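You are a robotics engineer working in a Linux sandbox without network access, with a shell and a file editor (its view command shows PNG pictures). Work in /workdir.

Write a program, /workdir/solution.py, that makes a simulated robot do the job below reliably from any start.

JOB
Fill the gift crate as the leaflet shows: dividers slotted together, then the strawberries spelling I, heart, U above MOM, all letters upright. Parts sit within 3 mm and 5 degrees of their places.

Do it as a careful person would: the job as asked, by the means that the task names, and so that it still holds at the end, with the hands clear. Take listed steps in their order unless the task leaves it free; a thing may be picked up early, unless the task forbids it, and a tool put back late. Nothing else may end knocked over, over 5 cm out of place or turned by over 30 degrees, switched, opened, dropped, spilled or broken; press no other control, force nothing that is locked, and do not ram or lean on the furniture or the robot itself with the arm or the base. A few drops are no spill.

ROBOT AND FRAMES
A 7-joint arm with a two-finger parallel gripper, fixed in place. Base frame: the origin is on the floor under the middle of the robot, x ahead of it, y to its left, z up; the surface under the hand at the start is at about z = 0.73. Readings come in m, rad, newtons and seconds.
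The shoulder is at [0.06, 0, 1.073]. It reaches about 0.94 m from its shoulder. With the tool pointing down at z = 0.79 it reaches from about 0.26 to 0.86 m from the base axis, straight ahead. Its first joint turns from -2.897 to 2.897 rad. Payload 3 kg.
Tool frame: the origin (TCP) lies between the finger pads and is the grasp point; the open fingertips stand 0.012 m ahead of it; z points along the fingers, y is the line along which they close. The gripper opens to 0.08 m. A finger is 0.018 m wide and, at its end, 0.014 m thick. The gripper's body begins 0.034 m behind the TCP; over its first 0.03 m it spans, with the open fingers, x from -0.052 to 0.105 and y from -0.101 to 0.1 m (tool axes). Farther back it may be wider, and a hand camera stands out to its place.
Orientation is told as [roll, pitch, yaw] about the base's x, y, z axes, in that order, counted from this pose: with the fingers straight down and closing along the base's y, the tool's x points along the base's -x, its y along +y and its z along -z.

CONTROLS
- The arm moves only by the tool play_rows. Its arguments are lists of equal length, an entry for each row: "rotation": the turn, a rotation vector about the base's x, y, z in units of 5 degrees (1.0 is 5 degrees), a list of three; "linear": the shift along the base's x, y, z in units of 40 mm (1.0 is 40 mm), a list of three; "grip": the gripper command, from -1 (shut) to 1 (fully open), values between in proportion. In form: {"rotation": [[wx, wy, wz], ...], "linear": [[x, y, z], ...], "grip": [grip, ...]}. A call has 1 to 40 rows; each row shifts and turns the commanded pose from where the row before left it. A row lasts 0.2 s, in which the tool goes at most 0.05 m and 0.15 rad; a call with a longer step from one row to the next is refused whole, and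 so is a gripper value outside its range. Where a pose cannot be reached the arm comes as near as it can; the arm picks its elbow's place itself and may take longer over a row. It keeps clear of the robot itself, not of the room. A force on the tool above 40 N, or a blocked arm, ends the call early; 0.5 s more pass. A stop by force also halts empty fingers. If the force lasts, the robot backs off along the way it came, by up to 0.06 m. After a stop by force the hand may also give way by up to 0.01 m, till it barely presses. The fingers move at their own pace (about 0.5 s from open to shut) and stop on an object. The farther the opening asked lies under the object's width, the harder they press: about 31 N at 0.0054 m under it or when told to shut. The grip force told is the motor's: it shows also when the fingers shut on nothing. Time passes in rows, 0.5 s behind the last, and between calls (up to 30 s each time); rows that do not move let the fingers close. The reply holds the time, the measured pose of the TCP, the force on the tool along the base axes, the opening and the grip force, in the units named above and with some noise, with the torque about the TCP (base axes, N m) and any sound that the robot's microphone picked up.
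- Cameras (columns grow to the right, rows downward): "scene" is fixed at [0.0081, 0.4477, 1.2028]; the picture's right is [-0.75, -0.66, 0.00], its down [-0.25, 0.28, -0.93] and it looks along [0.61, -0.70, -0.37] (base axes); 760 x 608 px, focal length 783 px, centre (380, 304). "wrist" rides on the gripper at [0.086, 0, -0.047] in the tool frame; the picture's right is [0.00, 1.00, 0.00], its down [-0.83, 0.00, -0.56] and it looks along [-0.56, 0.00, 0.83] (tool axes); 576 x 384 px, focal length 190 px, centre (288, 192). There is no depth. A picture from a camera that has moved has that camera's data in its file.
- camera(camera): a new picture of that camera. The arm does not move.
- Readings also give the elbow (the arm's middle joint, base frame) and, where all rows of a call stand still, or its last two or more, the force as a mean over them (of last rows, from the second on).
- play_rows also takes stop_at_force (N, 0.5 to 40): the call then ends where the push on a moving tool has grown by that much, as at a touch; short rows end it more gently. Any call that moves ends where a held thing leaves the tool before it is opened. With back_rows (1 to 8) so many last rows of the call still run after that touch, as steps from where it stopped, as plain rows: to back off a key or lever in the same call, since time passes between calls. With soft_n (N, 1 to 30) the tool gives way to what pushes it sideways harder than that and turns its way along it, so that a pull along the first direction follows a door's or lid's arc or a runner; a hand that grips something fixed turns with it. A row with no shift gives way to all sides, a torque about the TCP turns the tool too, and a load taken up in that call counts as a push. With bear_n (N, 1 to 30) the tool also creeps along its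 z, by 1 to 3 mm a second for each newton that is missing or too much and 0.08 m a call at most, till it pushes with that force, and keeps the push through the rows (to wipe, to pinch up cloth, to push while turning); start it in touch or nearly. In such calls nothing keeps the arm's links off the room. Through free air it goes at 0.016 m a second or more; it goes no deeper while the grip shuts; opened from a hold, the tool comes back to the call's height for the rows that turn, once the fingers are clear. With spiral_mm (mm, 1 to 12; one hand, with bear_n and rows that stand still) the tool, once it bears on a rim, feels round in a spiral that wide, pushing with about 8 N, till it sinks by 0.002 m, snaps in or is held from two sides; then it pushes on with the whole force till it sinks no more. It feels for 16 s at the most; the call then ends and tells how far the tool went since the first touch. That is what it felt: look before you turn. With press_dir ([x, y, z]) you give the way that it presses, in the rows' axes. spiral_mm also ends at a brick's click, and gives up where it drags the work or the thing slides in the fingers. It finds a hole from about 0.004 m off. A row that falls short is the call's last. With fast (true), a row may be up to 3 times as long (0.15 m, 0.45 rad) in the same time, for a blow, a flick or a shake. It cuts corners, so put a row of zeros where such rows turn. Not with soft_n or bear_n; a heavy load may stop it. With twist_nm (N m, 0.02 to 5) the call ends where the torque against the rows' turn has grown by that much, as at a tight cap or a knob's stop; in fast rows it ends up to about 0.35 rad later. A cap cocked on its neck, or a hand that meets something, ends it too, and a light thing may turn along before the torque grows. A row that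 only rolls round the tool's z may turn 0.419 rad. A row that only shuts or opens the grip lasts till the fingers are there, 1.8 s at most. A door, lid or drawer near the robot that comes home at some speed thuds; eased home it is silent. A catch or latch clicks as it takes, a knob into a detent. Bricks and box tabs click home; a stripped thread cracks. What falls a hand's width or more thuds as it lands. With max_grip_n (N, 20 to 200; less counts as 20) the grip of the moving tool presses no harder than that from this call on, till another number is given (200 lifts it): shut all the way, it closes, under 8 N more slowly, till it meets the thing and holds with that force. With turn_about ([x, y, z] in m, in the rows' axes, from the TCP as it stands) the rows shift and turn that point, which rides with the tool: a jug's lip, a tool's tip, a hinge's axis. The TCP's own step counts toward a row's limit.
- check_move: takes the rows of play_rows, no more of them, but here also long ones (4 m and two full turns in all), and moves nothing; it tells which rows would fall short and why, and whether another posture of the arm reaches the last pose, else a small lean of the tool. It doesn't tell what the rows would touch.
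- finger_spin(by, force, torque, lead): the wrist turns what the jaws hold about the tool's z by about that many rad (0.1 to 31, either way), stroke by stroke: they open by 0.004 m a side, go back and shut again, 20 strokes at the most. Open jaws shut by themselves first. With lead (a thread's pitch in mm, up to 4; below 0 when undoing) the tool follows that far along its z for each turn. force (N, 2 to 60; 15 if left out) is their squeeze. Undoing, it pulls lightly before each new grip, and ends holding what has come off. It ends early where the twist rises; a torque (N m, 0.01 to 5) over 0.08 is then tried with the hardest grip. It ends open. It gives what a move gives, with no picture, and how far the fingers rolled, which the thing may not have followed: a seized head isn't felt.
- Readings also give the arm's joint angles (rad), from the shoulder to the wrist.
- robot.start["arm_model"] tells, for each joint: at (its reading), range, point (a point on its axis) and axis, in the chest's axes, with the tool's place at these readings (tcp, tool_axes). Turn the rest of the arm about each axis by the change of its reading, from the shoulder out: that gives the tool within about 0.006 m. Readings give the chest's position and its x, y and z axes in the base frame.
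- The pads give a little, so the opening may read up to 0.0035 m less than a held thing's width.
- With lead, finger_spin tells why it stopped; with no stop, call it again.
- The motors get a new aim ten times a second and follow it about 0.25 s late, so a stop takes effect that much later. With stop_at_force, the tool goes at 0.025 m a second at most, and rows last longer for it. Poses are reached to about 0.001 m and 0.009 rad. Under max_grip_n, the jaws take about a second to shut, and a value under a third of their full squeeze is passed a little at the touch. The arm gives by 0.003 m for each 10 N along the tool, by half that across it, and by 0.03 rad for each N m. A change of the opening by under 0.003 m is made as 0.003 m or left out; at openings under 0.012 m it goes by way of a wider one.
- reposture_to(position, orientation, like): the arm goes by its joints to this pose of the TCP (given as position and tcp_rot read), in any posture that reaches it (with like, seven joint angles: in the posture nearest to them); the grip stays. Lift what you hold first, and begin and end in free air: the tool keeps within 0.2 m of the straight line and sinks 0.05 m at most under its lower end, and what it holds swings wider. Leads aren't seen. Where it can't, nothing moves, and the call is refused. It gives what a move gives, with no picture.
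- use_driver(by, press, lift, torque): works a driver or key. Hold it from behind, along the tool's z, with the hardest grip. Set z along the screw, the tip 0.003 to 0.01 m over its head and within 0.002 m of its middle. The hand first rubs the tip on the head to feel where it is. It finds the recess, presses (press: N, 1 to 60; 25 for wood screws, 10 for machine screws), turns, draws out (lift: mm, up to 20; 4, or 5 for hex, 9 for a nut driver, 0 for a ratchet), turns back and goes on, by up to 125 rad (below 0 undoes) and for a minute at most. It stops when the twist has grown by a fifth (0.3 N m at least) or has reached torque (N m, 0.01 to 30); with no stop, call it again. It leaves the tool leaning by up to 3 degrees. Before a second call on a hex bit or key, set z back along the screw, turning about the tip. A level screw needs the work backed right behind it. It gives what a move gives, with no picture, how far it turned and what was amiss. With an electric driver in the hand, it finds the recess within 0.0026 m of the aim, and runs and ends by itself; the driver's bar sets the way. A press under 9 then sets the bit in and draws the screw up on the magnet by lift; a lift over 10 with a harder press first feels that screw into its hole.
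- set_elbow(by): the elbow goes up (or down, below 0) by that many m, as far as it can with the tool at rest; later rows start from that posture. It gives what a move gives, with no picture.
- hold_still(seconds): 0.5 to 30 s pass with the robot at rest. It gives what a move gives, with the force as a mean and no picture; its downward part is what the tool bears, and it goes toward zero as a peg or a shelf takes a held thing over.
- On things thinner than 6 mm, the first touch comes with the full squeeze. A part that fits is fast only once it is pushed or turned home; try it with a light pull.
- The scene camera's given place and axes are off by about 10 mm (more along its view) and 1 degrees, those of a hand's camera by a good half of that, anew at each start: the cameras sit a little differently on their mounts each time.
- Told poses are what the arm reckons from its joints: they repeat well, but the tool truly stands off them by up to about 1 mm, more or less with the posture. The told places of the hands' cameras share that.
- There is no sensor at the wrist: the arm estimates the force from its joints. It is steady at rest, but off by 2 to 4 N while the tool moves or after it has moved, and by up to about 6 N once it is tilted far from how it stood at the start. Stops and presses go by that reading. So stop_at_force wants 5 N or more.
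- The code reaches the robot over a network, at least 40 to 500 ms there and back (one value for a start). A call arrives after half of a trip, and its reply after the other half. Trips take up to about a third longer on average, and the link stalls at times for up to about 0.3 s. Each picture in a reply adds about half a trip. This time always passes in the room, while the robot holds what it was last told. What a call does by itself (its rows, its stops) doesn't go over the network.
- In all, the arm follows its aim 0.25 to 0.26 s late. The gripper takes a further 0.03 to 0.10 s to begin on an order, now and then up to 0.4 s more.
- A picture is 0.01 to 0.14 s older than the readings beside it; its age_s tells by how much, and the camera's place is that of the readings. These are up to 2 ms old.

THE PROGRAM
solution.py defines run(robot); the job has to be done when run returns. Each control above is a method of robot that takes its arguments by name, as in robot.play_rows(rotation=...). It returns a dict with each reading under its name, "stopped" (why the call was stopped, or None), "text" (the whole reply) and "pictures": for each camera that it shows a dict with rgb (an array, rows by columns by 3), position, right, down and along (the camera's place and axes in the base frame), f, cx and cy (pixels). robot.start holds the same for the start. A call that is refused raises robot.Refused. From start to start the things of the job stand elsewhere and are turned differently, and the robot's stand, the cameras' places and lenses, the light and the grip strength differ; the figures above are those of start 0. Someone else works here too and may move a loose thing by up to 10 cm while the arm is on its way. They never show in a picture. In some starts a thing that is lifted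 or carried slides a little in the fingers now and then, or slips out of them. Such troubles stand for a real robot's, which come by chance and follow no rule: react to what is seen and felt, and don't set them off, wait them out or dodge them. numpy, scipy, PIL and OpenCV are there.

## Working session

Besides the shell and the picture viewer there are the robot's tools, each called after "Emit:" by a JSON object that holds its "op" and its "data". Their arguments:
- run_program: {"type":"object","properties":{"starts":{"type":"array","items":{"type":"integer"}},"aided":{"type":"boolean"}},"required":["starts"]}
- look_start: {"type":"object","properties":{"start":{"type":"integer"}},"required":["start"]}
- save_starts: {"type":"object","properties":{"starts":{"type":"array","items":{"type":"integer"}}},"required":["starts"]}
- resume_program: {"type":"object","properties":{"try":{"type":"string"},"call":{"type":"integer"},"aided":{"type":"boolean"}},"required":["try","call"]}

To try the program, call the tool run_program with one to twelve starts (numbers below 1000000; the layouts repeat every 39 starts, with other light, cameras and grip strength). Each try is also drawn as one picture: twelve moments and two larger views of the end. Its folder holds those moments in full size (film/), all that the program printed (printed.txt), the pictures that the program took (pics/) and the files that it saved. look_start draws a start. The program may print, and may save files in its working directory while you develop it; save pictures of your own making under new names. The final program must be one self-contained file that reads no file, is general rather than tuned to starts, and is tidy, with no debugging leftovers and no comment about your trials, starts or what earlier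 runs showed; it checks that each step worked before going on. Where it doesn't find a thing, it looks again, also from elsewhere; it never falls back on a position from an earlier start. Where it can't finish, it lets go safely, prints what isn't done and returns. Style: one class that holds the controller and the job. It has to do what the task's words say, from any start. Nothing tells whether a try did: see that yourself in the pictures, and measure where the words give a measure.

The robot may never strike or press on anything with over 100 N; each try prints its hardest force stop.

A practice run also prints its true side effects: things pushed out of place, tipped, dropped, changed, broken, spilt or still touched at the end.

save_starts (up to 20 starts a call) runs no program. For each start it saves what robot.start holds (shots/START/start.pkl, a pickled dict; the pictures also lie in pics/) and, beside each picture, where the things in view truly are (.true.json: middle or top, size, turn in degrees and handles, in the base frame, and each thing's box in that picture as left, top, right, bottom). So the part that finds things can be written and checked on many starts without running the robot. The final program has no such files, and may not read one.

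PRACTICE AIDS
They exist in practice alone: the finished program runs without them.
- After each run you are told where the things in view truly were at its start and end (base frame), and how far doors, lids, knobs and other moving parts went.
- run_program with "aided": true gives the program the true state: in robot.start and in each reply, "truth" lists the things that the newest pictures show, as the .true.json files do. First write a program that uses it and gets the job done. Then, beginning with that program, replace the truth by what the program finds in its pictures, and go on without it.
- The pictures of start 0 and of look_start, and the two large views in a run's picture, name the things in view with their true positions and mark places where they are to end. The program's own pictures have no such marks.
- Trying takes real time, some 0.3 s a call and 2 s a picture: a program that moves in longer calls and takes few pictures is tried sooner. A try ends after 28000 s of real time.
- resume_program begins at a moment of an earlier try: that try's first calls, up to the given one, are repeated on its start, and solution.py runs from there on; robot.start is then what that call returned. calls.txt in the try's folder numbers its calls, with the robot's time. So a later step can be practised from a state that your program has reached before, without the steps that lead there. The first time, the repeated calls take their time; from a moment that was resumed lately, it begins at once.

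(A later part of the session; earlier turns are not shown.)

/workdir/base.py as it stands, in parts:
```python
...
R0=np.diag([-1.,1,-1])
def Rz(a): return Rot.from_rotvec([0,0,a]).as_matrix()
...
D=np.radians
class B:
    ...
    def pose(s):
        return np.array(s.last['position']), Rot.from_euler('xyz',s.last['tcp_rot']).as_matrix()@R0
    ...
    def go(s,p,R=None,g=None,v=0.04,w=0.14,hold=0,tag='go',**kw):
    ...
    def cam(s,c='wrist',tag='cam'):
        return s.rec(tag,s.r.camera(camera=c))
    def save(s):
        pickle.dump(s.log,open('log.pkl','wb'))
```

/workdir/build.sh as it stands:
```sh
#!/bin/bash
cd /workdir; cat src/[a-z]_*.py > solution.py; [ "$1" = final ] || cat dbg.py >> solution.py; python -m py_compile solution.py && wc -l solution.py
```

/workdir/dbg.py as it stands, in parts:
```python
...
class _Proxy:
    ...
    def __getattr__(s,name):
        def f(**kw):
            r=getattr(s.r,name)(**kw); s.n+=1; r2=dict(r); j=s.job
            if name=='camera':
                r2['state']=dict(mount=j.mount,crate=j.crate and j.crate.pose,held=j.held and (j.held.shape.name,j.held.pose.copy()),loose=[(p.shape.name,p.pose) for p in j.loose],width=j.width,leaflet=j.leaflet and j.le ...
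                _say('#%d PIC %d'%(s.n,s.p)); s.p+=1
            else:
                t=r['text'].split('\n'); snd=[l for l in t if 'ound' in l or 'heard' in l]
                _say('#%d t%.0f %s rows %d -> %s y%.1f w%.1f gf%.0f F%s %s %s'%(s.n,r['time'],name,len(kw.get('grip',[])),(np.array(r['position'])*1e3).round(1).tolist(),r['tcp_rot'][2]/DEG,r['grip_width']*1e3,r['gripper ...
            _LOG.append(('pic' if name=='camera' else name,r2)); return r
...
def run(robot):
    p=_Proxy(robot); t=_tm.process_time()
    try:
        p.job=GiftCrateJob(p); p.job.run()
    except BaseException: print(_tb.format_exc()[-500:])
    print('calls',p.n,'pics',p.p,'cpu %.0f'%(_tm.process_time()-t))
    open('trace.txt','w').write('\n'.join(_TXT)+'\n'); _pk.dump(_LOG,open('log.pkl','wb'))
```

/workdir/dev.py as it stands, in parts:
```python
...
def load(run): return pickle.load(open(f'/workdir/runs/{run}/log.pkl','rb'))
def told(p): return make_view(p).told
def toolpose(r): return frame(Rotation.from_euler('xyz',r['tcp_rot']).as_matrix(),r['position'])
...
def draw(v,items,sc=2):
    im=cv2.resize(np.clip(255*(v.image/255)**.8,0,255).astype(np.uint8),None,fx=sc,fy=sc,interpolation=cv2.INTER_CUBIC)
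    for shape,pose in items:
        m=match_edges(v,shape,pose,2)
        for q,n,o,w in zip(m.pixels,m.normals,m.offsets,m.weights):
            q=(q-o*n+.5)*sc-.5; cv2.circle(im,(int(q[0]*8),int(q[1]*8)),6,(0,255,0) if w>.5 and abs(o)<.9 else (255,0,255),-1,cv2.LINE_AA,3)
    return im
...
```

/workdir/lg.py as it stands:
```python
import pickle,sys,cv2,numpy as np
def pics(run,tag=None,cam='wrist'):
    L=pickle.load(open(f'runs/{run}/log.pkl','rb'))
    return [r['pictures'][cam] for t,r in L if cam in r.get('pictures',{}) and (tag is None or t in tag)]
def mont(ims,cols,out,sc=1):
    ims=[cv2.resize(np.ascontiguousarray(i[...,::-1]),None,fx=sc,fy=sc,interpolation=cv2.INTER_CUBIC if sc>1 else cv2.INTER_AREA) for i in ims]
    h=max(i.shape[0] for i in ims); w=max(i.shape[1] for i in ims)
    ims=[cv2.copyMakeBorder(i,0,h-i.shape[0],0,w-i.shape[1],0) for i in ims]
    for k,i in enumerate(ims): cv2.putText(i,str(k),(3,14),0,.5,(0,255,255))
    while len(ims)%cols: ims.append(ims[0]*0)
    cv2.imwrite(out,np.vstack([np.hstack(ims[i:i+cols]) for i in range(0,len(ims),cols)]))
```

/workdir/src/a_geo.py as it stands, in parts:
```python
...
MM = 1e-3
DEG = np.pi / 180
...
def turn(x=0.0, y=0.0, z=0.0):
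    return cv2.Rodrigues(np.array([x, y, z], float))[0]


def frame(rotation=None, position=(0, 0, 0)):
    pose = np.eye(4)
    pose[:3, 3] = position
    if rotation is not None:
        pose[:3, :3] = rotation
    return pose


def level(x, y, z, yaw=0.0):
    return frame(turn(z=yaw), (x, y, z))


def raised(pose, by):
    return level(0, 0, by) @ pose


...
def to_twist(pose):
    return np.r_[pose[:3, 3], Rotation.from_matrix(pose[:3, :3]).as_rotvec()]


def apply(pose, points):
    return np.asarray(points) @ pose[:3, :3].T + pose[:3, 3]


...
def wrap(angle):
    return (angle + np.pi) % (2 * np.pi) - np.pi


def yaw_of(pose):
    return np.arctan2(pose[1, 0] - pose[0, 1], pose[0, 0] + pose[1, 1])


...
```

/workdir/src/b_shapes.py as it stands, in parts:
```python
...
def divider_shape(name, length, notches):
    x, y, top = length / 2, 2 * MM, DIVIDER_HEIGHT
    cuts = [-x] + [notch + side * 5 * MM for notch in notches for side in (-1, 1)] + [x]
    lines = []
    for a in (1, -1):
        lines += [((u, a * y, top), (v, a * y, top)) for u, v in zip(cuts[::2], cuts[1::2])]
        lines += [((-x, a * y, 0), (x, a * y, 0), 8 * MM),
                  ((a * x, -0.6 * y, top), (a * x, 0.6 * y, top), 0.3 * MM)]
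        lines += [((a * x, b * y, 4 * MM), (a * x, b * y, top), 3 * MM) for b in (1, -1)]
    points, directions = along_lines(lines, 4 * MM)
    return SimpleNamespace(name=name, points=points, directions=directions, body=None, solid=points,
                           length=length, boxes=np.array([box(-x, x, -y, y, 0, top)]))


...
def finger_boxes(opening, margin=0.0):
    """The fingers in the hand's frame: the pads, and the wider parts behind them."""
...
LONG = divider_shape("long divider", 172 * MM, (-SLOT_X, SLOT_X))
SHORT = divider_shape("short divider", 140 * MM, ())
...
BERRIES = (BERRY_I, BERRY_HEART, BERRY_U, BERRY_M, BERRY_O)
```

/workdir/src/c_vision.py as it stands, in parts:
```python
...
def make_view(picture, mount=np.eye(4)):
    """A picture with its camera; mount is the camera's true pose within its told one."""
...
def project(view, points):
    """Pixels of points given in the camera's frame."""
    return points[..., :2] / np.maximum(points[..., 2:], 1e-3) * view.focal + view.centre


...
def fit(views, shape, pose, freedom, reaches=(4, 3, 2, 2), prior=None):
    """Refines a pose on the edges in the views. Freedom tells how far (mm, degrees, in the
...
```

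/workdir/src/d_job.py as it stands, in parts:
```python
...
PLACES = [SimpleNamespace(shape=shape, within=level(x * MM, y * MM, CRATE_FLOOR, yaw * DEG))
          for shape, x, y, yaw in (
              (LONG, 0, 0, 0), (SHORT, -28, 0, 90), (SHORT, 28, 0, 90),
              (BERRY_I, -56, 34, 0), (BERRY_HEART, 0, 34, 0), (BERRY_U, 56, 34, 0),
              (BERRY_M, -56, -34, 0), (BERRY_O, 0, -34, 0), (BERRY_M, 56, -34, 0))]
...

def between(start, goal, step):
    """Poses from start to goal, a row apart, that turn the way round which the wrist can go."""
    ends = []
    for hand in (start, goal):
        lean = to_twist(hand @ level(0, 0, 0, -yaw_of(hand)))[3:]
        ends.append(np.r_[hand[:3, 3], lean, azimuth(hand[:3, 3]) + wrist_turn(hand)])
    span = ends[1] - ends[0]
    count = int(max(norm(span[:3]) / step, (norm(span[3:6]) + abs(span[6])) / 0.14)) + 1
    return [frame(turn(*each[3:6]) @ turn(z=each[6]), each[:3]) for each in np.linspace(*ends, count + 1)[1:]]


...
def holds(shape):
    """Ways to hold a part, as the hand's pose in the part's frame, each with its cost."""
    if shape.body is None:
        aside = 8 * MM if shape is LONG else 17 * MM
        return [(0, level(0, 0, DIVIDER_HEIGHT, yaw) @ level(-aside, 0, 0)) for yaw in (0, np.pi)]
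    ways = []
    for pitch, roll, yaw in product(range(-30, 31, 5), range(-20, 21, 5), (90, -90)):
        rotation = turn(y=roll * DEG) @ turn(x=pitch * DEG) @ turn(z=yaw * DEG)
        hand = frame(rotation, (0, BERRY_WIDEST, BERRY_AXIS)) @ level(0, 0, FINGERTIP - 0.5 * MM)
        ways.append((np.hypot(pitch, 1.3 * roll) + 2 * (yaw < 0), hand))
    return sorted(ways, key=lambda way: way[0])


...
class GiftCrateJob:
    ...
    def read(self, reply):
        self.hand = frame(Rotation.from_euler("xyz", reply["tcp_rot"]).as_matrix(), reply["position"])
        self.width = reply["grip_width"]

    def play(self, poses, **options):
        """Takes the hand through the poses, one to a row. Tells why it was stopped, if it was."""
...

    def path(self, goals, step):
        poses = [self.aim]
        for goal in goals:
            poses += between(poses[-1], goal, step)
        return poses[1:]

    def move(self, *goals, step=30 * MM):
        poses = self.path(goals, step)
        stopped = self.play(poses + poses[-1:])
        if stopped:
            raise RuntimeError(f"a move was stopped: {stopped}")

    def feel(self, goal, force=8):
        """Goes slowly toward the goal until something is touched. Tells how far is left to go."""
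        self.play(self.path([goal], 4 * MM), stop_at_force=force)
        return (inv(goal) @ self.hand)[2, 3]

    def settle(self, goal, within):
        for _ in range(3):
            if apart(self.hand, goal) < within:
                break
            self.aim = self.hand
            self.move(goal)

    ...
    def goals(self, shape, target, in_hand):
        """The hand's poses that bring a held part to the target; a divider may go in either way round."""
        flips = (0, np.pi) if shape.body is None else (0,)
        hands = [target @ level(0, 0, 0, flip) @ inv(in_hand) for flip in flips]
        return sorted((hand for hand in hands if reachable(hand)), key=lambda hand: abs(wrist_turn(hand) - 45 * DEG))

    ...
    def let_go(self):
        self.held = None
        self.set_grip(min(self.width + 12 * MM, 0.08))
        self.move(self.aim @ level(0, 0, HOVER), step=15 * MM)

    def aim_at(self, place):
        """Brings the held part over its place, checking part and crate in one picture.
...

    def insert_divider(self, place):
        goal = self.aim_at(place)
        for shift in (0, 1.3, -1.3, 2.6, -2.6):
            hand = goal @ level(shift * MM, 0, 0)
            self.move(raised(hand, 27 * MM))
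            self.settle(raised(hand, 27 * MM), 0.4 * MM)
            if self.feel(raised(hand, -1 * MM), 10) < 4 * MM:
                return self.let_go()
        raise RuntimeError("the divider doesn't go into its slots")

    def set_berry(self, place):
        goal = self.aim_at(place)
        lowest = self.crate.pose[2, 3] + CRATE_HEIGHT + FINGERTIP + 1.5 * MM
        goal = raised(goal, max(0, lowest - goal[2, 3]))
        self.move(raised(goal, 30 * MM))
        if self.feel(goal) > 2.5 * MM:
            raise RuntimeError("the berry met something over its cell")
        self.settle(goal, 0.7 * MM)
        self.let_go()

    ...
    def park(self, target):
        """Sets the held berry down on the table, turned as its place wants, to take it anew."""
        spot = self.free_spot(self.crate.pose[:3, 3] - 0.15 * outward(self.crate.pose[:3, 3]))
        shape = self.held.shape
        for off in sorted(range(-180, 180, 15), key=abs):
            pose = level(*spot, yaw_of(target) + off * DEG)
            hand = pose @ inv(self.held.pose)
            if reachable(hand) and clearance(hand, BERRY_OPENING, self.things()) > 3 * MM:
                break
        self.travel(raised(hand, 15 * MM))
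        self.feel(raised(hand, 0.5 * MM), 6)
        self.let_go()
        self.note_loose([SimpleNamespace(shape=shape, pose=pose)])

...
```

View /workdir/v/a.png

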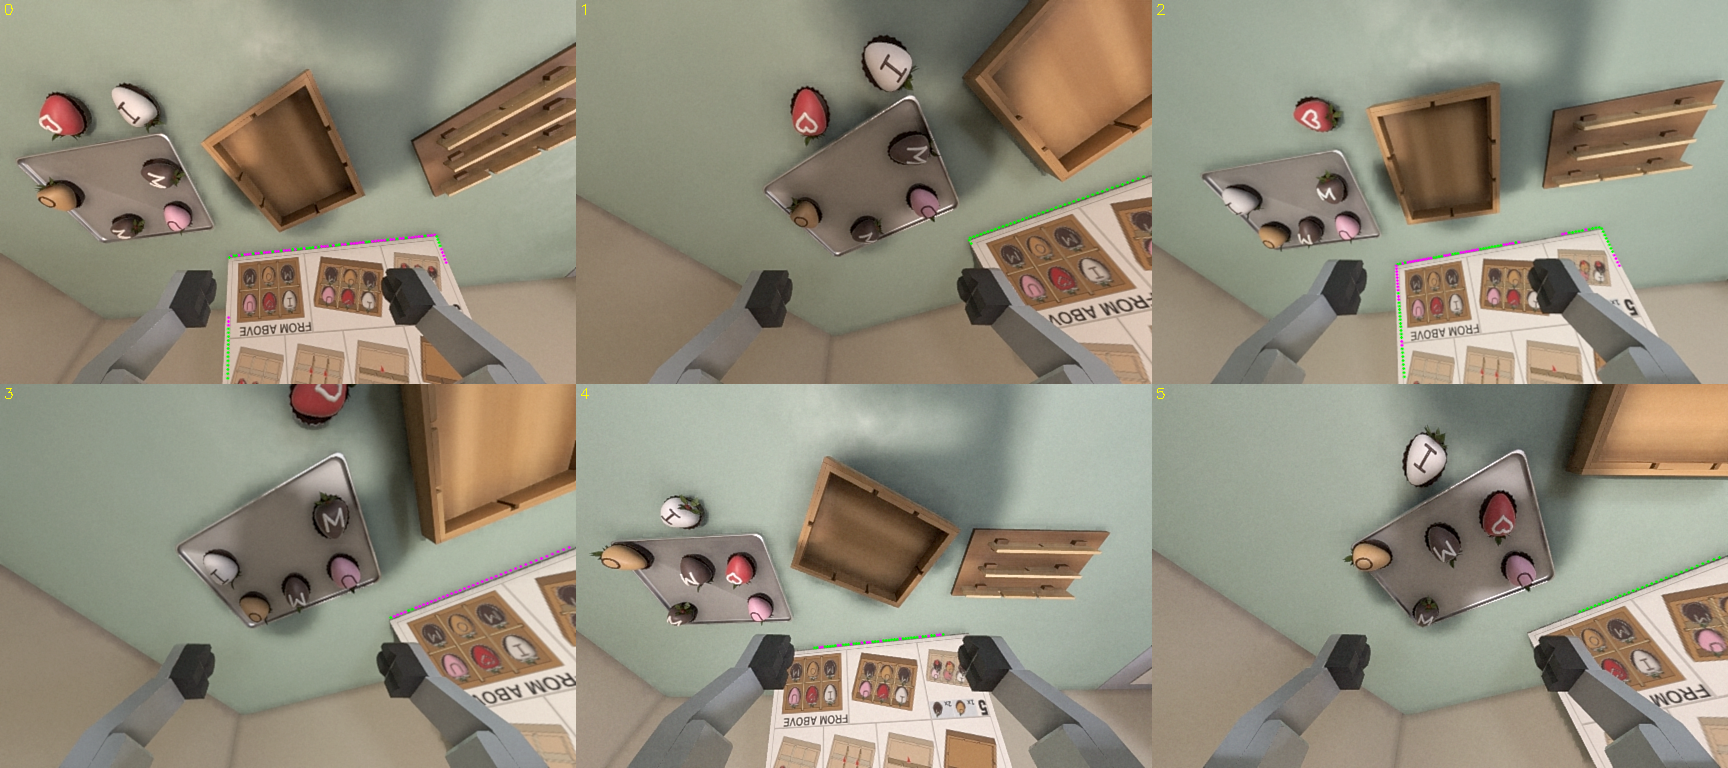

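```bash
cd /workdir && sed -i "s/r\['pictures'\]\[cam\] for/r['pictures'][cam]['rgb'] for/" lg.py && python -c "
from dev import *
L=load('007_start0')
for k in (25,32,37): print(L[k][1]['text'],'|',L[k][1]['stopped'],'\n')
from lg import *
p=pics('007_start0'); mont(p[-2:],2,'v/a.png',1.5)"; cat runs/007_start0/printed.txt | tail -3; ls runs/007_start0 runs/007_start0/film
```

```text
time: 56.2
position: [0.6644, 0.0737, 0.7628]
tcp_rot: [-0.001, -0.002, 1.653]
force: [1.7, 1.0, -1.0]
mean force: [1.66, 0.99, -1.07]
wrist_torque: [-0.05, 0.19, 0.17]
grip_width: 0.0032
gripper_force: 31.1
joint angles: [0.161, 0.682, -0.037, 1.957, 0.052, 0.501, -1.569]
elbow: [0.3199, 0.0391, 1.2661]
joints allow a turn about the tool's z of: [4.189, -2.618]
chest position: [0.0001, 0.0002, 1.073]
chest axes: [[1.0, 0.0, 0.0], [0.0, 1.0, 0.0], [0.0, 0.0, 1.0]] | None 

time: 68.5
position: [0.5832, -0.1185, 0.7723]
tcp_rot: [0.0, -0.007, 0.021]
force: [-0.2, 0.4, 0.1]
wrist_torque: [-0.06, 0.08, -0.01]
grip_width: 0.0032
gripper_force: 30.8
joint angles: [0.159, 0.56, -0.333, 2.225, 0.452, 0.412, -0.564]
elbow: [0.2951, 0.01, 1.2991]
joints allow a turn about the tool's z of: [2.967, -4.014]
chest position: [0.0002, 0.0002, 1.073]
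chest axes: [[1.0, 0.0, -0.0001], [0.0, 1.0, 0.0], [0.0001, 0.0, 1.0]]
stopped in row 6: the force on the tool changed by as much as was asked; the commanded pose now lies on the row's line, as far along as the tool got | stopped in row 6: the force on the tool changed by as much as was asked; the commanded pose now lies on the row's line, as far along as the tool got 

time: 75.5
position: [0.584, -0.118, 0.772]
tcp_rot: [-0.005, 0.0, 0.03]
force: [1.1, -1.1, 2.2]
wrist_torque: [0.25, 0.16, 0.04]
grip_width: 0.0032
gripper_force: 30.8
joint angles: [0.162, 0.564, -0.337, 2.218, 0.433, 0.421, -0.553]
elbow: [0.2959, 0.011, 1.2991]
joints allow a turn about the tool's z of: [2.967, -4.014]
chest position: [0.0001, 0.0002, 1.073]
chest axes: [[1.0, 0.0, 0.0], [0.0, 1.0, 0.0], [0.0, 0.0, 1.0]]
stopped in row 7: the force on the tool changed by as much as was asked; the commanded pose now lies on the row's line, as far along as the tool got | stopped in row 7: the force on the tool changed by as much as was asked; the commanded pose now lies on the row's line, as far along as the tool got 

SystemExit

calls 49 pics 12 cpu 11
runs/007_start0:
calls.txt
film
film.png
log.pkl
pics
printed.txt
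solution.py
trace.txt

runs/007_start0/film:
00_0s.png
01_8s.png
02_17s.png
03_36s.png
04_44s.png
05_50s.png
06_56s.png
07_62s.png
08_68s.png
09_83s.png
10_88s.png
11_93s.png
```

View /workdir/v/a.png

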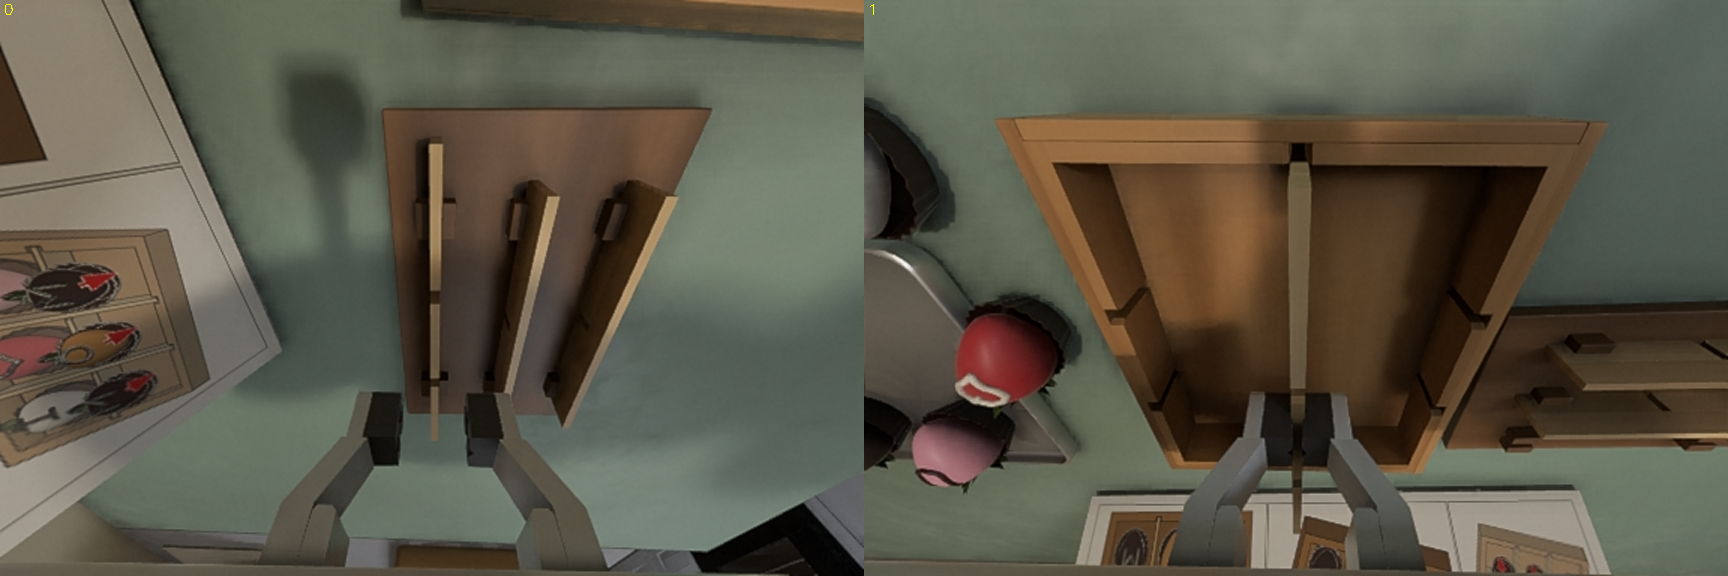

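```bash
cd /workdir && cat base.py > solution.py && cat >> solution.py <<'E'
def run(robot):
    b=B(robot); b.g=-1
    p=np.array([.5821,-.1183,.7868]); R=Rz(D(1.6))@R0
    for z in np.arange(.785,.7565,-.0015):
        p[2]=z; b.cp=b.cp; r=b.go(p,R,hold=2)
        print('%.1f'%(z*1e3),(np.array(r['position'])*1e3).round(1),r['force'],r['wrist_torque'],r['stopped'] or '',[l for l in r['text'].split('\n') if l.split(':')[0] not in r and 'mean' not in l and 'chest' not in l])
        if r['force'][2]>30: break
    b.cam(); print([ (t['name'],t['centre'],t['yaw'],t['tilt']) for t in b.truth if 'long' in t['name'] or 'gift' in t['name']]); b.save()
E
```

```text
(no output)
```

Emit:
{"op": "resume_program", "data": {"try": "007_start0", "call": 31, "aided": true}}

```text
start 0: the program ran to its end; ended at 88 s after 16 calls; force stops 0; side effects: divider long is still touched; picture: runs/008_start0/film.png
truly, at the start (base frame, m): gift crate middle [0.587, -0.119, 0.745], turned 2.0 degrees; long divider middle [0.663, 0.081, 0.75], turned -85.0 degrees; short divider middle [0.583, 0.075, 0.75], turned -85.0 degrees; short divider middle [0.623, 0.078, 0.75], turned -85.0 degrees; white letter strawberry middle [0.514, -0.274, 0.749], turned 83.0 degrees; red heart strawberry middle [0.597, -0.255, 0.749], turned -101.0 degrees; pink letter strawberry middle [0.678, -0.325, 0.752], turned -82.0 degrees; brown letter strawberry middle [0.678, -0.395, 0.753], turned -102.0 degrees; beige letter strawberry middle [0.699, -0.477, 0.753], turned 94.0 degrees; brown letter strawberry middle [0.57, -0.396, 0.753], turned 121.0 degrees; baking tray middle [0.636, -0.395, 0.735], turned -90.0 degrees; divider rack middle [0.623, 0.078, 0.738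], turned -85.0 degrees; crate leaflet middle [0.871, -0.078, 0.863], turned -84.0 degrees
truly, at the end (base frame, m): gift crate middle [0.589, -0.119, 0.745], turned 2.0 degrees; long divider middle [0.593, -0.119, 0.76], turned -178.0 degrees; short divider middle [0.584, 0.075, 0.75], turned -85.0 degrees; short divider middle [0.624, 0.078, 0.75], turned -85.0 degrees; white letter strawberry middle [0.514, -0.274, 0.749], turned 83.0 degrees; red heart strawberry middle [0.597, -0.255, 0.749], turned -101.0 degrees; pink letter strawberry middle [0.678, -0.325, 0.752], turned -82.0 degrees; brown letter strawberry middle [0.678, -0.395, 0.753], turned -102.0 degrees; beige letter strawberry middle [0.699, -0.477, 0.753], turned 94.0 degrees; brown letter strawberry middle [0.57, -0.396, 0.753], turned 121.0 degrees; divider rack middle [0.624, 0.078, 0.738], turned -85.0 degrees; baking tray middle [0.636, -0.395, 0.735], turned -90.0 degrees; crate leaflet middle [0.871, -0.078, 0.863], turned -84.0 degrees
785.0 [ 581.7 -117.7  785. ] [-0.2, 0.1, -0.6] [0.06, 0.07, -0.02]  []
783.5 [ 581.9 -117.9  784.2] [-0.3, 0.1, 0.0] [0.04, 0.02, -0.06]  []
782.0 [ 582.8 -118.5  783.1] [-0.8, 1.5, 3.2] [0.02, -0.23, -0.01]  []
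780.5 [ 582.  -118.3  781.4] [0.6, 1.0, 3.7] [-0.02, -0.1, 0.01]  []
779.0 [ 581.7 -118.5  779.4] [-1.1, 1.0, 4.3] [-0.03, -0.15, -0.02]  []
777.5 [ 582.1 -118.6  778.2] [-0.7, 0.8, 4.8] [-0.06, -0.22, 0.06]  []
776.0 [ 582.1 -118.6  776.6] [-0.6, 1.0, 5.0] [-0.01, -0.29, 0.09]  []
774.5 [ 582.4 -118.1  775. ] [0.4, 0.1, 4.7] [-0.05, -0.14, 0.1]  []
773.0 [ 582.2 -118.2  773.2] [0.4, -0.1, 4.7] [-0.03, -0.13, 0.01]  []
771.5 [ 582.4 -118.4  772.1] [-0.9, 0.4, 5.4] [-0.11, -0.12, 0.06]  []
770.0 [ 582.5 -118.3  772.1] [-0.8, -0.2, 10.1] [-0.14, -0.04, 0.06]  []
768.5 [ 582.5 -118.4  772. ] [-0.5, 1.1, 14.4] [-0.1, 0.01, 0.05]  []
767.0 [ 582.7 -118.5  772. ] [-2.9, 1.6, 21.5] [-0.08, 0.07, 0.04]  []
765.5 [ 583.1 -118.6  771.7] [-4.7, 2.0, 28.6] [-0.08, 0.12, 0.04]  []
764.0 [ 583.6 -118.7  771.6] [-6.1, 1.4, 37.4] [-0.1, 0.12, 0.05]  []
[('gift crate', [0.589, -0.119, 0.745], 2.0, 0), ('long divider', [0.593, -0.119, 0.76], -178.0, 8)]
```

```bash
cd /workdir && cat >> dev.py <<'E'
def pviews(run):
    L=load(run); nominal=inv(toolpose(L[0][1]))@told(L[0][1]['pictures']['wrist']); out=[]
    for t,r in L:
        if t=='pic' and 'wrist' in r['pictures']:
            s=r['state']; v=make_view(r['pictures']['wrist'],s['mount']); v.hand=v.told@inv(nominal); v.screens=[(v.hand,finger_boxes(s['width'],MM))]; v.truth=r.get('truth'); v.state=s; out.append(v)
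    return out
SH={s.name:s for s in BERRIES+(LONG,SHORT)}
def crop(v,items,pt,half=40,sc=6):
    c=project(v,apply(inv(v.pose),pt)); im=draw(v,items,sc); im=cv2.copyMakeBorder(im,*[half*sc]*4,0)
    x,y=((c+.5)*sc).astype(int)+half*sc; return im[max(y-half*sc,0):y+half*sc,max(x-half*sc,0):x+half*sc]
E
cat > t11.py <<'E'
from dev import *
V=pviews('007_start0'); v=V[-1]; pose=v.hand@v.state['held'][1]
g=fit([v],LONG,pose,(5,1,3,.3,5,1),(6,4,3,2,2)); print(to_twist(inv(v.hand)@pose)/U,to_twist(inv(v.hand)@g.pose)/U, (inv(v.hand)@v.pose)[:3,3])
ims=[crop(v,[(LONG,p)],apply(pose,[-.086,0,.024]),35) for p in (pose,g.pose)]+[crop(v,[(LONG,g.pose)],apply(pose,[-.028,0,.024]),35),crop(v,[(LONG,g.pose)],apply(pose,[.028,0,.024]),35)]
v=V[-2]; P=[p for n,p in v.state['loose'] if 'long' in n][0]
ims+=[crop(v,[(LONG,P)],apply(P,[x,0,.024]),35) for x in (-.086,-.028)]
v=V[-3]; ims+=[crop(v,[(LONG,P)],apply(P,[x,0,.012]),35) for x in (-.076,.076)]
mont(ims,4,'v/a.png')
E
python t11.py
```

```text
[  7.08728843   0.         -24.0574549    0.07239069   0.03327334   0.13059209] [  5.75239347  -0.17651337 -23.85782438   0.10667872  -0.13631637   0.11675423] [-0.09096026 -0.00045446  0.05008191]
```

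View /workdir/v/a.png

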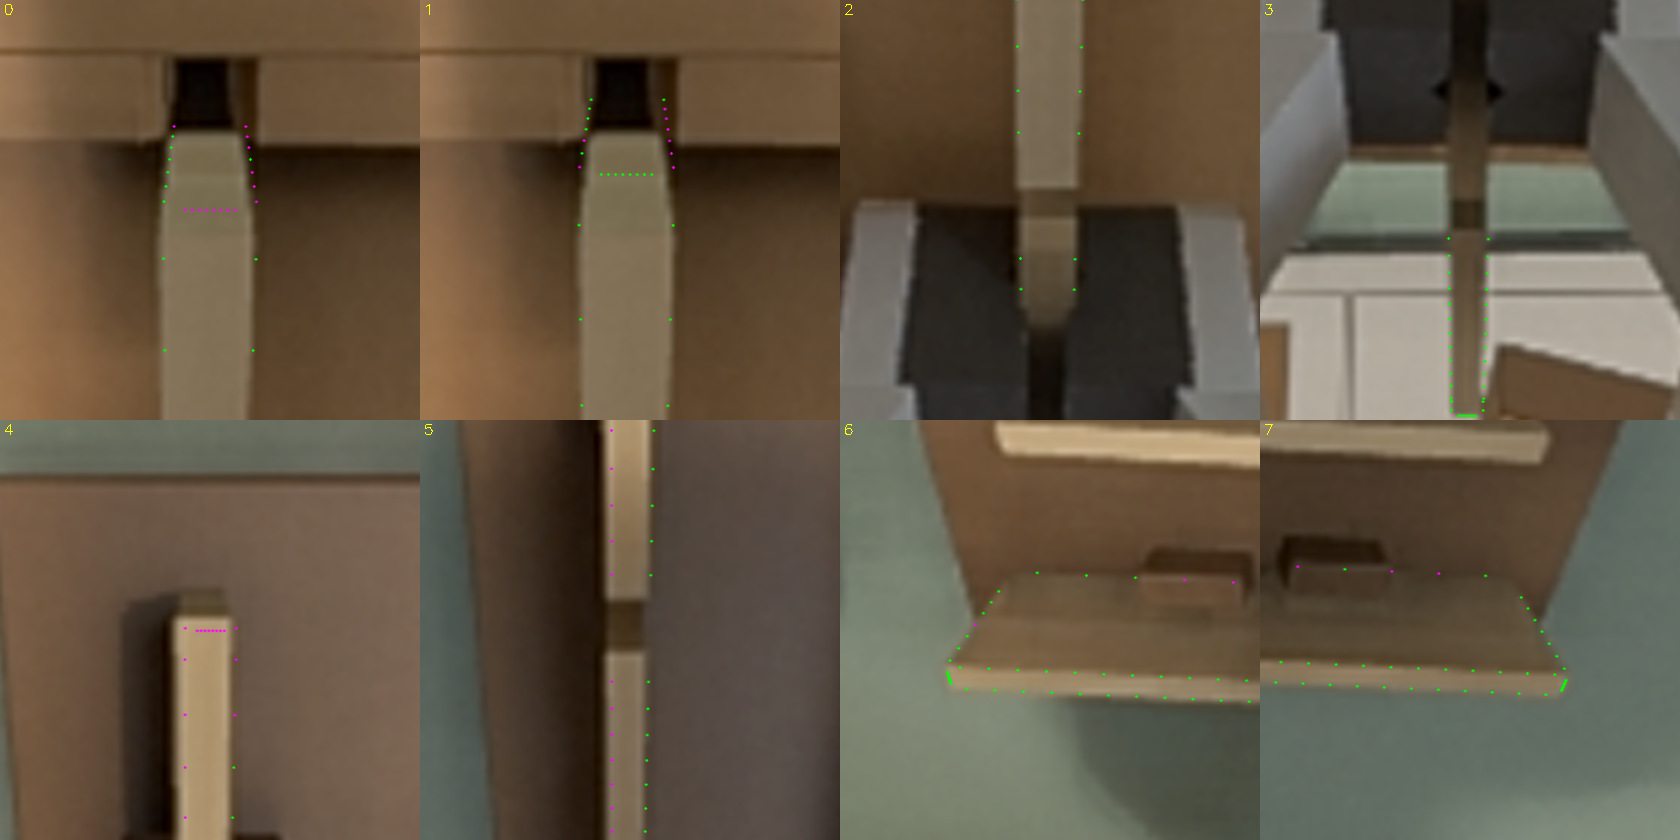

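```bash
cd /workdir && python - <<'E'
s=open('src/b_shapes.py').read()
s=s.replace('''        lines += [((-x, a * y, 0), (x, a * y, 0), 8 * MM),
                  ((a * x, -0.6 * y, top), (a * x, 0.6 * y, top), 0.3 * MM)]
''','''        lines += [((-x, a * y, 0), (x, a * y, 0), 8 * MM)]
        lines += [((a * x, -0.6 * y, z), (a * x, 0.6 * y, z), 0.3 * MM) for z in (0, top)]
''')
open('src/b_shapes.py','w').write(s)
s=open('src/d_job.py').read()
s=s.replace("aside = 8 * MM if shape is LONG else 17 * MM","aside = -3 * MM if shape is LONG else 17 * MM").replace("@ level(-aside, 0, 0))","@ level(aside, 0, 0))")
a=s.index("    def insert_divider"); b=s.index("    def set_berry")
s=s[:a]+'''    def insert_divider(self, place):
        """One end goes into its slot first and slides up to the wall; the other end then fits too."""
        for _ in range(4):
            seat = self.aim_at(place) @ self.held.pose
            side, half = np.sign(-self.held.pose[2, 0] or 1), place.shape.length / 2
            steps = [seat @ frame(turn(y=side * rise * MM / (2 * half)), (side * (half + shift * MM), 0, lift * MM))
                     @ level(-side * half, 0, 0) @ inv(self.held.pose)
                     for shift, lift, rise in ((-1.5, 29, 18), (-1.5, 15, 18), (1.5, 15, 18), (2.5, 15, 3),
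                                               (1.7, 10, 0), (1.7, -1, 0))]
            self.move(steps[0])
            if self.feel(*steps[1:], force=15) < 4 * MM:
                return self.let_go()
            self.move(raised(self.aim, 30 * MM), step=6 * MM)
        raise RuntimeError("the divider doesn't go into its slots")

'''+s[b:]
s=s.replace('''    def feel(self, goal, force=8):
        """Goes slowly toward the goal until something is touched. Tells how far is left to go."""
        self.play(self.path([goal], 4 * MM), stop_at_force=force)
        return (inv(goal) @ self.hand)[2, 3]
''','''    def feel(self, *goals, force=8):
        """Goes slowly through the goals until something is touched. Tells how far is left to go."""
        self.play(self.path(goals, 4 * MM, 0.02), stop_at_force=force)
        return (inv(goals[-1]) @ self.hand)[2, 3]
''')
s=s.replace("def path(self, goals, step):","def path(self, goals, step, swing=0.14):").replace("between(poses[-1], goal, step)","between(poses[-1], goal, step, swing)").replace("def between(start, goal, step):","def between(start, goal, step, swing):").replace("/ 0.14)) + 1","/ swing)) + 1")
s=s.replace("self.feel(raised(hand, 0.5 * MM), 6)","self.feel(raised(hand, 0.5 * MM), force=6)")
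s=s.replace("        self.settle(goal, 0.7 * MM)\n","        self.settle(goal, 1 * MM)\n")
open('src/d_job.py','w').write(s)
s=open('dbg.py').read()
s=s.replace("t[0] if r['stopped'] or 'reach' in r['text'] else ''","(r['stopped'] or '')[:60] or ('REACH' if 'reach' in r['text'] else '')")
s=s.replace("    print('calls'","""    tr=[r for t,r in _LOG if r.get('truth')]
    if tr:
        T=tr[-1]['truth']; c=[t for t in T if t['name']=='gift crate']
        if c and p.job.crate:
            C=level(*c[0]['centre'][:2],.73,c[0]['yaw']*DEG)
            if abs(wrap(yaw_of(C)-yaw_of(p.job.crate.pose)))>1.5: C=C@level(0,0,0,np.pi)
            o=[]
            for k,pl in enumerate(PLACES):
                b=pl.shape.body is not None; P=C@pl.within@level(0,MM*b,0); key=['long','short','short','white','red','pink','brown','beige','brown'][k]
                c=[t for t in T if t['name'].startswith(key)]
                if not c: o.append(key+'?'); continue
                t=min(c,key=lambda t:norm(np.array(t['centre'][:2])-P[:2,3])); d=apply(inv(P),t['centre'])*1e3; a=wrap(t['yaw']*DEG-yaw_of(P))
                o.append('%.0f,%.0f,%.0f/%.0f%s'%(d[0],d[1],t['foot_top_z'][0]*1e3-736,(a if b else wrap(2*a)/2)/DEG,'t%d'%t['tilt'] if t['tilt'] else ''))
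            print('ERR',' '.join(o))
    print('calls'""")
open('dbg.py','w').write(s)
E
./build.sh
```

```text
1164 solution.py
```

Emit:
{"op": "run_program", "data": {"starts": [0], "aided": true}}

```text
start 0: the program crashed; ended at 322 s after 155 calls; force stops 0; side effects: none; picture: runs/009_start0/film.png
truly, at the start (base frame, m): gift crate middle [0.587, -0.119, 0.745], turned 2.0 degrees; long divider middle [0.663, 0.081, 0.75], turned -85.0 degrees; short divider middle [0.583, 0.075, 0.75], turned -85.0 degrees; short divider middle [0.623, 0.078, 0.75], turned -85.0 degrees; white letter strawberry middle [0.514, -0.274, 0.749], turned 83.0 degrees; red heart strawberry middle [0.597, -0.255, 0.749], turned -101.0 degrees; pink letter strawberry middle [0.678, -0.325, 0.752], turned -82.0 degrees; brown letter strawberry middle [0.678, -0.395, 0.753], turned -102.0 degrees; beige letter strawberry middle [0.699, -0.477, 0.753], turned 94.0 degrees; brown letter strawberry middle [0.57, -0.396, 0.753], turned 121.0 degrees; baking tray middle [0.636, -0.395, 0.735], turned -90.0 degrees; divider rack middle [0.623, 0.078, 0.738], turned -85.0 degrees; crate leaflet middle [0.871, -0.078, 0.863], turned -84.0 degrees
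truly, at the end (base frame, m): gift crate middle [0.59, -0.115, 0.745], turned 2.0 degrees; long divider middle [0.59, -0.115, 0.748], turned -178.0 degrees; short divider middle [0.618, -0.114, 0.748], turned -88.0 degrees; short divider middle [0.562, -0.116, 0.748], turned -88.0 degrees; white letter strawberry middle [0.647, -0.151, 0.755], turned -179.0 degrees; red heart strawberry middle [0.592, -0.15, 0.755], turned -178.0 degrees; pink letter strawberry middle [0.535, -0.152, 0.754], turned -178.0 degrees; brown letter strawberry middle [0.644, -0.079, 0.755], turned -178.0 degrees; beige letter strawberry middle [0.589, -0.085, 0.755], turned -173.0 degrees; brown letter strawberry middle [0.534, -0.085, 0.755], turned -177.0 degrees; divider rack middle [0.624, 0.078, 0.738], turned -85.0 degrees; crate leaflet middle [0.871, -0.078, 0.863], turned -84.0 degrees; baking tray middle [0.636, -0.395, 0.735], turned -90.0 degrees
berry M: a move was stopped: stopped in row 4: the held thing left the tool; the commanded pose is now the measured one
ERR 0,0,0/0 -0,0,0/0 0,-0,0/0 0,3,0/-1 -1,0,0/0 0,0,0/0 1,-1,0/0 -0,3,0/5 -1,1,0/1
Traceback (most recent call last):
  File "solution.py", line 1163, in run
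    print('calls',p.n,'pics',p.p,'cpu %.0f'%(_tm.process_time()-t))
                                             ~~~~~~~~~~~~~~~~~~^~
TypeError: unsupported operand type(s) for -: 'float' and 'dict'
```

```bash
cd /workdir && sed -i 's/p=_Proxy(robot); t=_tm/p=_Proxy(robot); t0=_tm/; s/process_time()-t))/process_time()-t0))/' dbg.py && ./build.sh
```

```text
1164 solution.py
```

Emit:
{"op": "run_program", "data": {"starts": [0,1,2,3], "aided": true}}

```text
start 0: the program ran to its end; ended at 99 s after 46 calls; force stops 0; side effects: divider long is still touched; picture: runs/010_start0/film.png
truly, at the start (base frame, m): gift crate middle [0.587, -0.119, 0.745], turned 2.0 degrees; long divider middle [0.663, 0.081, 0.75], turned -85.0 degrees; short divider middle [0.583, 0.075, 0.75], turned -85.0 degrees; short divider middle [0.623, 0.078, 0.75], turned -85.0 degrees; white letter strawberry middle [0.514, -0.274, 0.749], turned 83.0 degrees; red heart strawberry middle [0.597, -0.255, 0.749], turned -101.0 degrees; pink letter strawberry middle [0.678, -0.325, 0.752], turned -82.0 degrees; brown letter strawberry middle [0.678, -0.395, 0.753], turned -102.0 degrees; beige letter strawberry middle [0.699, -0.477, 0.753], turned 94.0 degrees; brown letter strawberry middle [0.57, -0.396, 0.753], turned 121.0 degrees; baking tray middle [0.636, -0.395, 0.735], turned -90.0 degrees; divider rack middle [0.623, 0.078, 0.738], turned -85.0 degrees; crate leaflet middle [0.871, -0.078, 0.863], turned -84.0 degrees
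truly, at the end (base frame, m): gift crate middle [0.589, -0.119, 0.745], turned 1.0 degrees; long divider middle [0.589, -0.119, 0.778], turned -179.0 degrees; short divider middle [0.583, 0.074, 0.75], turned -85.0 degrees; short divider middle [0.623, 0.078, 0.75], turned -85.0 degrees; white letter strawberry middle [0.514, -0.274, 0.749], turned 83.0 degrees; red heart strawberry middle [0.597, -0.255, 0.749], turned -101.0 degrees; pink letter strawberry middle [0.678, -0.325, 0.752], turned -82.0 degrees; brown letter strawberry middle [0.678, -0.395, 0.753], turned -102.0 degrees; beige letter strawberry middle [0.699, -0.477, 0.753], turned 94.0 degrees; brown letter strawberry middle [0.57, -0.396, 0.753], turned 121.0 degrees; divider rack middle [0.623, 0.078, 0.738], turned -85.0 degrees; crate leaflet middle [0.871, -0.078, 0.863], turned -84.0 degrees; baking tray middle [0.636, -0.395, 0.735], turned -90.0 degrees
long divider: the divider doesn't go into its slots
curred:

Traceback (most recent call last):
  File "solution.py", line 1147, in run
    p.job=GiftCrateJob(p); p.job.run()
                           ~~~~~~~~~^^
  File "solution.py", line 1129, in g
    try: r=fn(self,*a,**k)
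           ~~^^^^^^^^^^^^^
  File "solution.py", line 1089, in run
    self.recover()
    ~~~~~~~~~~~~^^
  File "solution.py", line 1129, in g
    try: r=fn(self,*a,**k)
           ~~^^^^^^^^^^^^^
  File "solution.py", line 1072, in recover
    raise SystemExit
SystemExit

ERR 0,0,29/0t1 -193,-31,2/4 -193,25,2/4 134,119,-6/-98 -6,101,-6/78 -141,173,-2/97 -28,311,-2/77 -104,393,-2/-87 -32,310,-2/-60
calls 46 pics 15 cpu 12

start 1: the program ran to its end; ended at 158 s after 83 calls; force stops 0; side effects: none; picture: runs/010_start1/film.png
truly, at the start (base frame, m): gift crate middle [0.626, -0.089, 0.745], turned -158.0 degrees; long divider middle [0.663, 0.213, 0.75], turned -62.0 degrees; short divider middle [0.592, 0.175, 0.75], turned -62.0 degrees; short divider middle [0.627, 0.194, 0.75], turned -62.0 degrees; white letter strawberry middle [0.519, -0.255, 0.749], turned -64.0 degrees; red heart strawberry middle [0.515, -0.346, 0.749], turned -124.0 degrees; pink letter strawberry middle [0.683, -0.286, 0.752], turned -82.0 degrees; brown letter strawberry middle [0.69, -0.382, 0.753], turned -4.0 degrees; beige letter strawberry middle [0.614, -0.439, 0.753], turned 88.0 degrees; brown letter strawberry middle [0.605, -0.27, 0.753], turned -25.0 degrees; divider rack middle [0.627, 0.194, 0.738], turned -62.0 degrees
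truly, at the end (base frame, m): gift crate middle [0.621, -0.084, 0.745], turned -158.0 degrees; long divider middle [0.621, -0.085, 0.748], turned -158.0 degrees; short divider middle [0.648, -0.074, 0.748], turned -68.0 degrees; short divider middle [0.595, -0.095, 0.748], turned -68.0 degrees; white letter strawberry middle [0.689, -0.098, 0.755], turned -155.0 degrees; red heart strawberry middle [0.63, -0.122, 0.755], turned -166.0 degrees; pink letter strawberry middle [0.683, -0.286, 0.752], turned -82.0 degrees; brown letter strawberry middle [0.69, -0.382, 0.753], turned -4.0 degrees; beige letter strawberry middle [0.614, -0.439, 0.753], turned 88.0 degrees; brown letter strawberry middle [0.605, -0.27, 0.753], turned -25.0 degrees; baking tray middle [0.642, -0.357, 0.735], turned -90.0 degrees; crate leaflet middle [0.92, -0.042, 0.863], turned -91.0 degrees; divider rack middle [0.626, 0.193, 0.738], turned -61.0 degrees
berry heart: a move was stopped: stopped in row 15: the held thing left the tool; the commanded pose is now the measured one
curred:

Traceback (most recent call last):
  File "solution.py", line 1147, in run
    p.job=GiftCrateJob(p); p.job.run()
                           ~~~~~~~~~^^
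  File "solution.py", line 1129, in g
    try: r=fn(self,*a,**k)
           ~~^^^^^^^^^^^^^
  File "solution.py", line 1089, in run
    self.recover()
    ~~~~~~~~~~~~^^
  File "solution.py", line 1129, in g
    try: r=fn(self,*a,**k)
           ~~^^^^^^^^^^^^^
  File "solution.py", line 1072, in recover
    raise SystemExit
SystemExit

ERR 0,1,0/0 1,1,0/0 0,-0,0/0 -2,3,0/3 6,4,0/-8 -38,176,-2/76 141,199,-2/133 139,360,-2/-114 29,199,-2/133
calls 83 pics 25 cpu 24

start 2: the program ran to its end; ended at 403 s after 183 calls; force stops 0; side effects: none; picture: runs/010_start2/film.png
truly, at the start (base frame, m): gift crate middle [0.571, 0.357, 0.745], turned 45.0 degrees; long divider middle [0.436, 0.57, 0.75], turned -45.0 degrees; short divider middle [0.379, 0.513, 0.75], turned -45.0 degrees; short divider middle [0.407, 0.542, 0.75], turned -45.0 degrees; white letter strawberry middle [0.8, 0.131, 0.753], turned -32.0 degrees; red heart strawberry middle [0.604, 0.191, 0.749], turned 33.0 degrees; pink letter strawberry middle [0.759, 0.287, 0.752], turned -38.0 degrees; brown letter strawberry middle [0.808, 0.236, 0.753], turned -58.0 degrees; beige letter strawberry middle [0.856, 0.187, 0.753], turned -24.0 degrees; brown letter strawberry middle [0.698, 0.24, 0.753], turned 126.0 degrees
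truly, at the end (base frame, m): gift crate middle [0.566, 0.361, 0.745], turned 45.0 degrees; long divider middle [0.566, 0.361, 0.748], turned -135.0 degrees; short divider middle [0.546, 0.342, 0.748], turned -45.0 degrees; short divider middle [0.586, 0.38, 0.748], turned -45.0 degrees; white letter strawberry middle [0.503, 0.345, 0.755], turned 45.0 degrees; red heart strawberry middle [0.539, 0.388, 0.761], turned 44.0 degrees; pink letter strawberry middle [0.577, 0.424, 0.754], turned 44.0 degrees; brown letter strawberry middle [0.673, 0.327, 0.757], turned 2.0 degrees; beige letter strawberry middle [0.59, 0.338, 0.755], turned 43.0 degrees; brown letter strawberry middle [0.549, 0.297, 0.755], turned 46.0 degrees; divider rack middle [0.407, 0.541, 0.738], turned -46.0 degrees; baking tray middle [0.778, 0.207, 0.735], turned -46.0 degrees; crate leaflet middle [0.736, 0.624, 0.863], turned -40.0 degrees
berry M: a move was stopped: stopped in row 13: the held thing left the tool; the commanded pose is now the measured one
berry M: the berry M is no longer where it was
berry M: the berry M is no longer where it was
berry M: the berry M is no longer where it was
berry M: the berry M is no longer where it was
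ERR 0,0,0/0 1,-0,0/0t1 -1,0,0/0 0,-2,0/0 0,3,-2/-1t18 -4,2,0/-1 -1,-0,0/1 1,-0,0/-2 -4,-67,-15/-43t36
calls 183 pics 52 cpu 54

start 3: the program ran to its end; ended at 282 s after 135 calls; force stops 3, the hardest at 41 N; side effects: letter is still touched; picture: runs/010_start3/film.png
truly, at the start (base frame, m): gift crate middle [0.492, 0.396, 0.745], turned -132.0 degrees; long divider middle [0.363, 0.647, 0.75], turned -35.0 degrees; short divider middle [0.318, 0.582, 0.75], turned -35.0 degrees; short divider middle [0.34, 0.614, 0.75], turned -35.0 degrees; white letter strawberry middle [0.704, 0.183, 0.753], turned -46.0 degrees; red heart strawberry middle [0.606, 0.305, 0.753], turned -80.0 degrees; pink letter strawberry middle [0.704, 0.344, 0.752], turned -52.0 degrees; brown letter strawberry middle [0.739, 0.283, 0.753], turned -72.0 degrees; beige letter strawberry middle [0.773, 0.223, 0.753], turned -38.0 degrees; brown letter strawberry middle [0.669, 0.243, 0.753], turned -55.0 degrees; divider rack middle [0.34, 0.614, 0.738], turned -35.0 degrees
truly, at the end (base frame, m): gift crate middle [0.491, 0.4, 0.745], turned -132.0 degrees; long divider middle [0.492, 0.4, 0.748], turned -132.0 degrees; short divider middle [0.389, 0.486, 0.748], turned -39.0 degrees; short divider middle [0.473, 0.379, 0.748], turned -42.0 degrees; white letter strawberry middle [0.427, 0.382, 0.755], turned 47.0 degrees; red heart strawberry middle [0.464, 0.424, 0.759], turned 42.0 degrees; brown letter strawberry middle [0.739, 0.283, 0.753], turned -72.0 degrees; beige letter strawberry middle [0.773, 0.223, 0.753], turned -38.0 degrees; brown letter strawberry middle [0.669, 0.243, 0.753], turned -55.0 degrees; divider rack middle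 [0.34, 0.614, 0.738], turned -34.0 degrees; baking tray middle [0.703, 0.262, 0.735], turned -60.0 degrees; crate leaflet middle [0.715, 0.623, 0.863], turned -37.0 degrees
short divider: a move was stopped: stopped in row 10: the held thing left the tool; the commanded pose is now the measured one
short divider: the short divider is no longer where it was
short divider: the short divider is no longer where it was
short divider: a move was stopped: stopped in row 7: the force on the tool passed its limit at 40 N (the readings are from after the stop); the commanded pose is now the measured one
short divider: a move was stopped: stopped in row 7: the force on the tool passed its limit at 40 N (the readings are from after the stop); the commanded pose is now the measured one
short divider: a move was stopped: stopped in row 7: the force on the tool passed its limit at 41 N (the readings are from after the stop); the commanded pose is now the measured one
berry heart: the berry met something over its cell
curred:

Traceback (most recent call last):
  File "solution.py", line 1147, in run
    p.job=GiftCrateJob(p); p.job.run()
                           ~~~~~~~~~^^
  File "solution.py", line 1129, in g
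    try: r=fn(self,*a,**k)
           ~~^^^^^^^^^^^^^
  File "solution.py", line 1089, in run
    self.recover()
    ~~~~~~~~~~~~^^
  File "solution.py", line 1129, in g
    try: r=fn(self,*a,**k)
           ~~^^^^^^^^^^^^^
  File "solution.py", line 1072, in recover
    raise SystemExit
SystemExit

ERR 1,-1,0/0 -1,-0,0/0 -1,56,0/0 -0,1,0/-1 -0,1,-3/-6t20 45,-231,-2/-100 58,-204,-2/-103 57,-295,-2/-86 -54,-204,-2/-103
calls 135 pics 44 cpu 47
```

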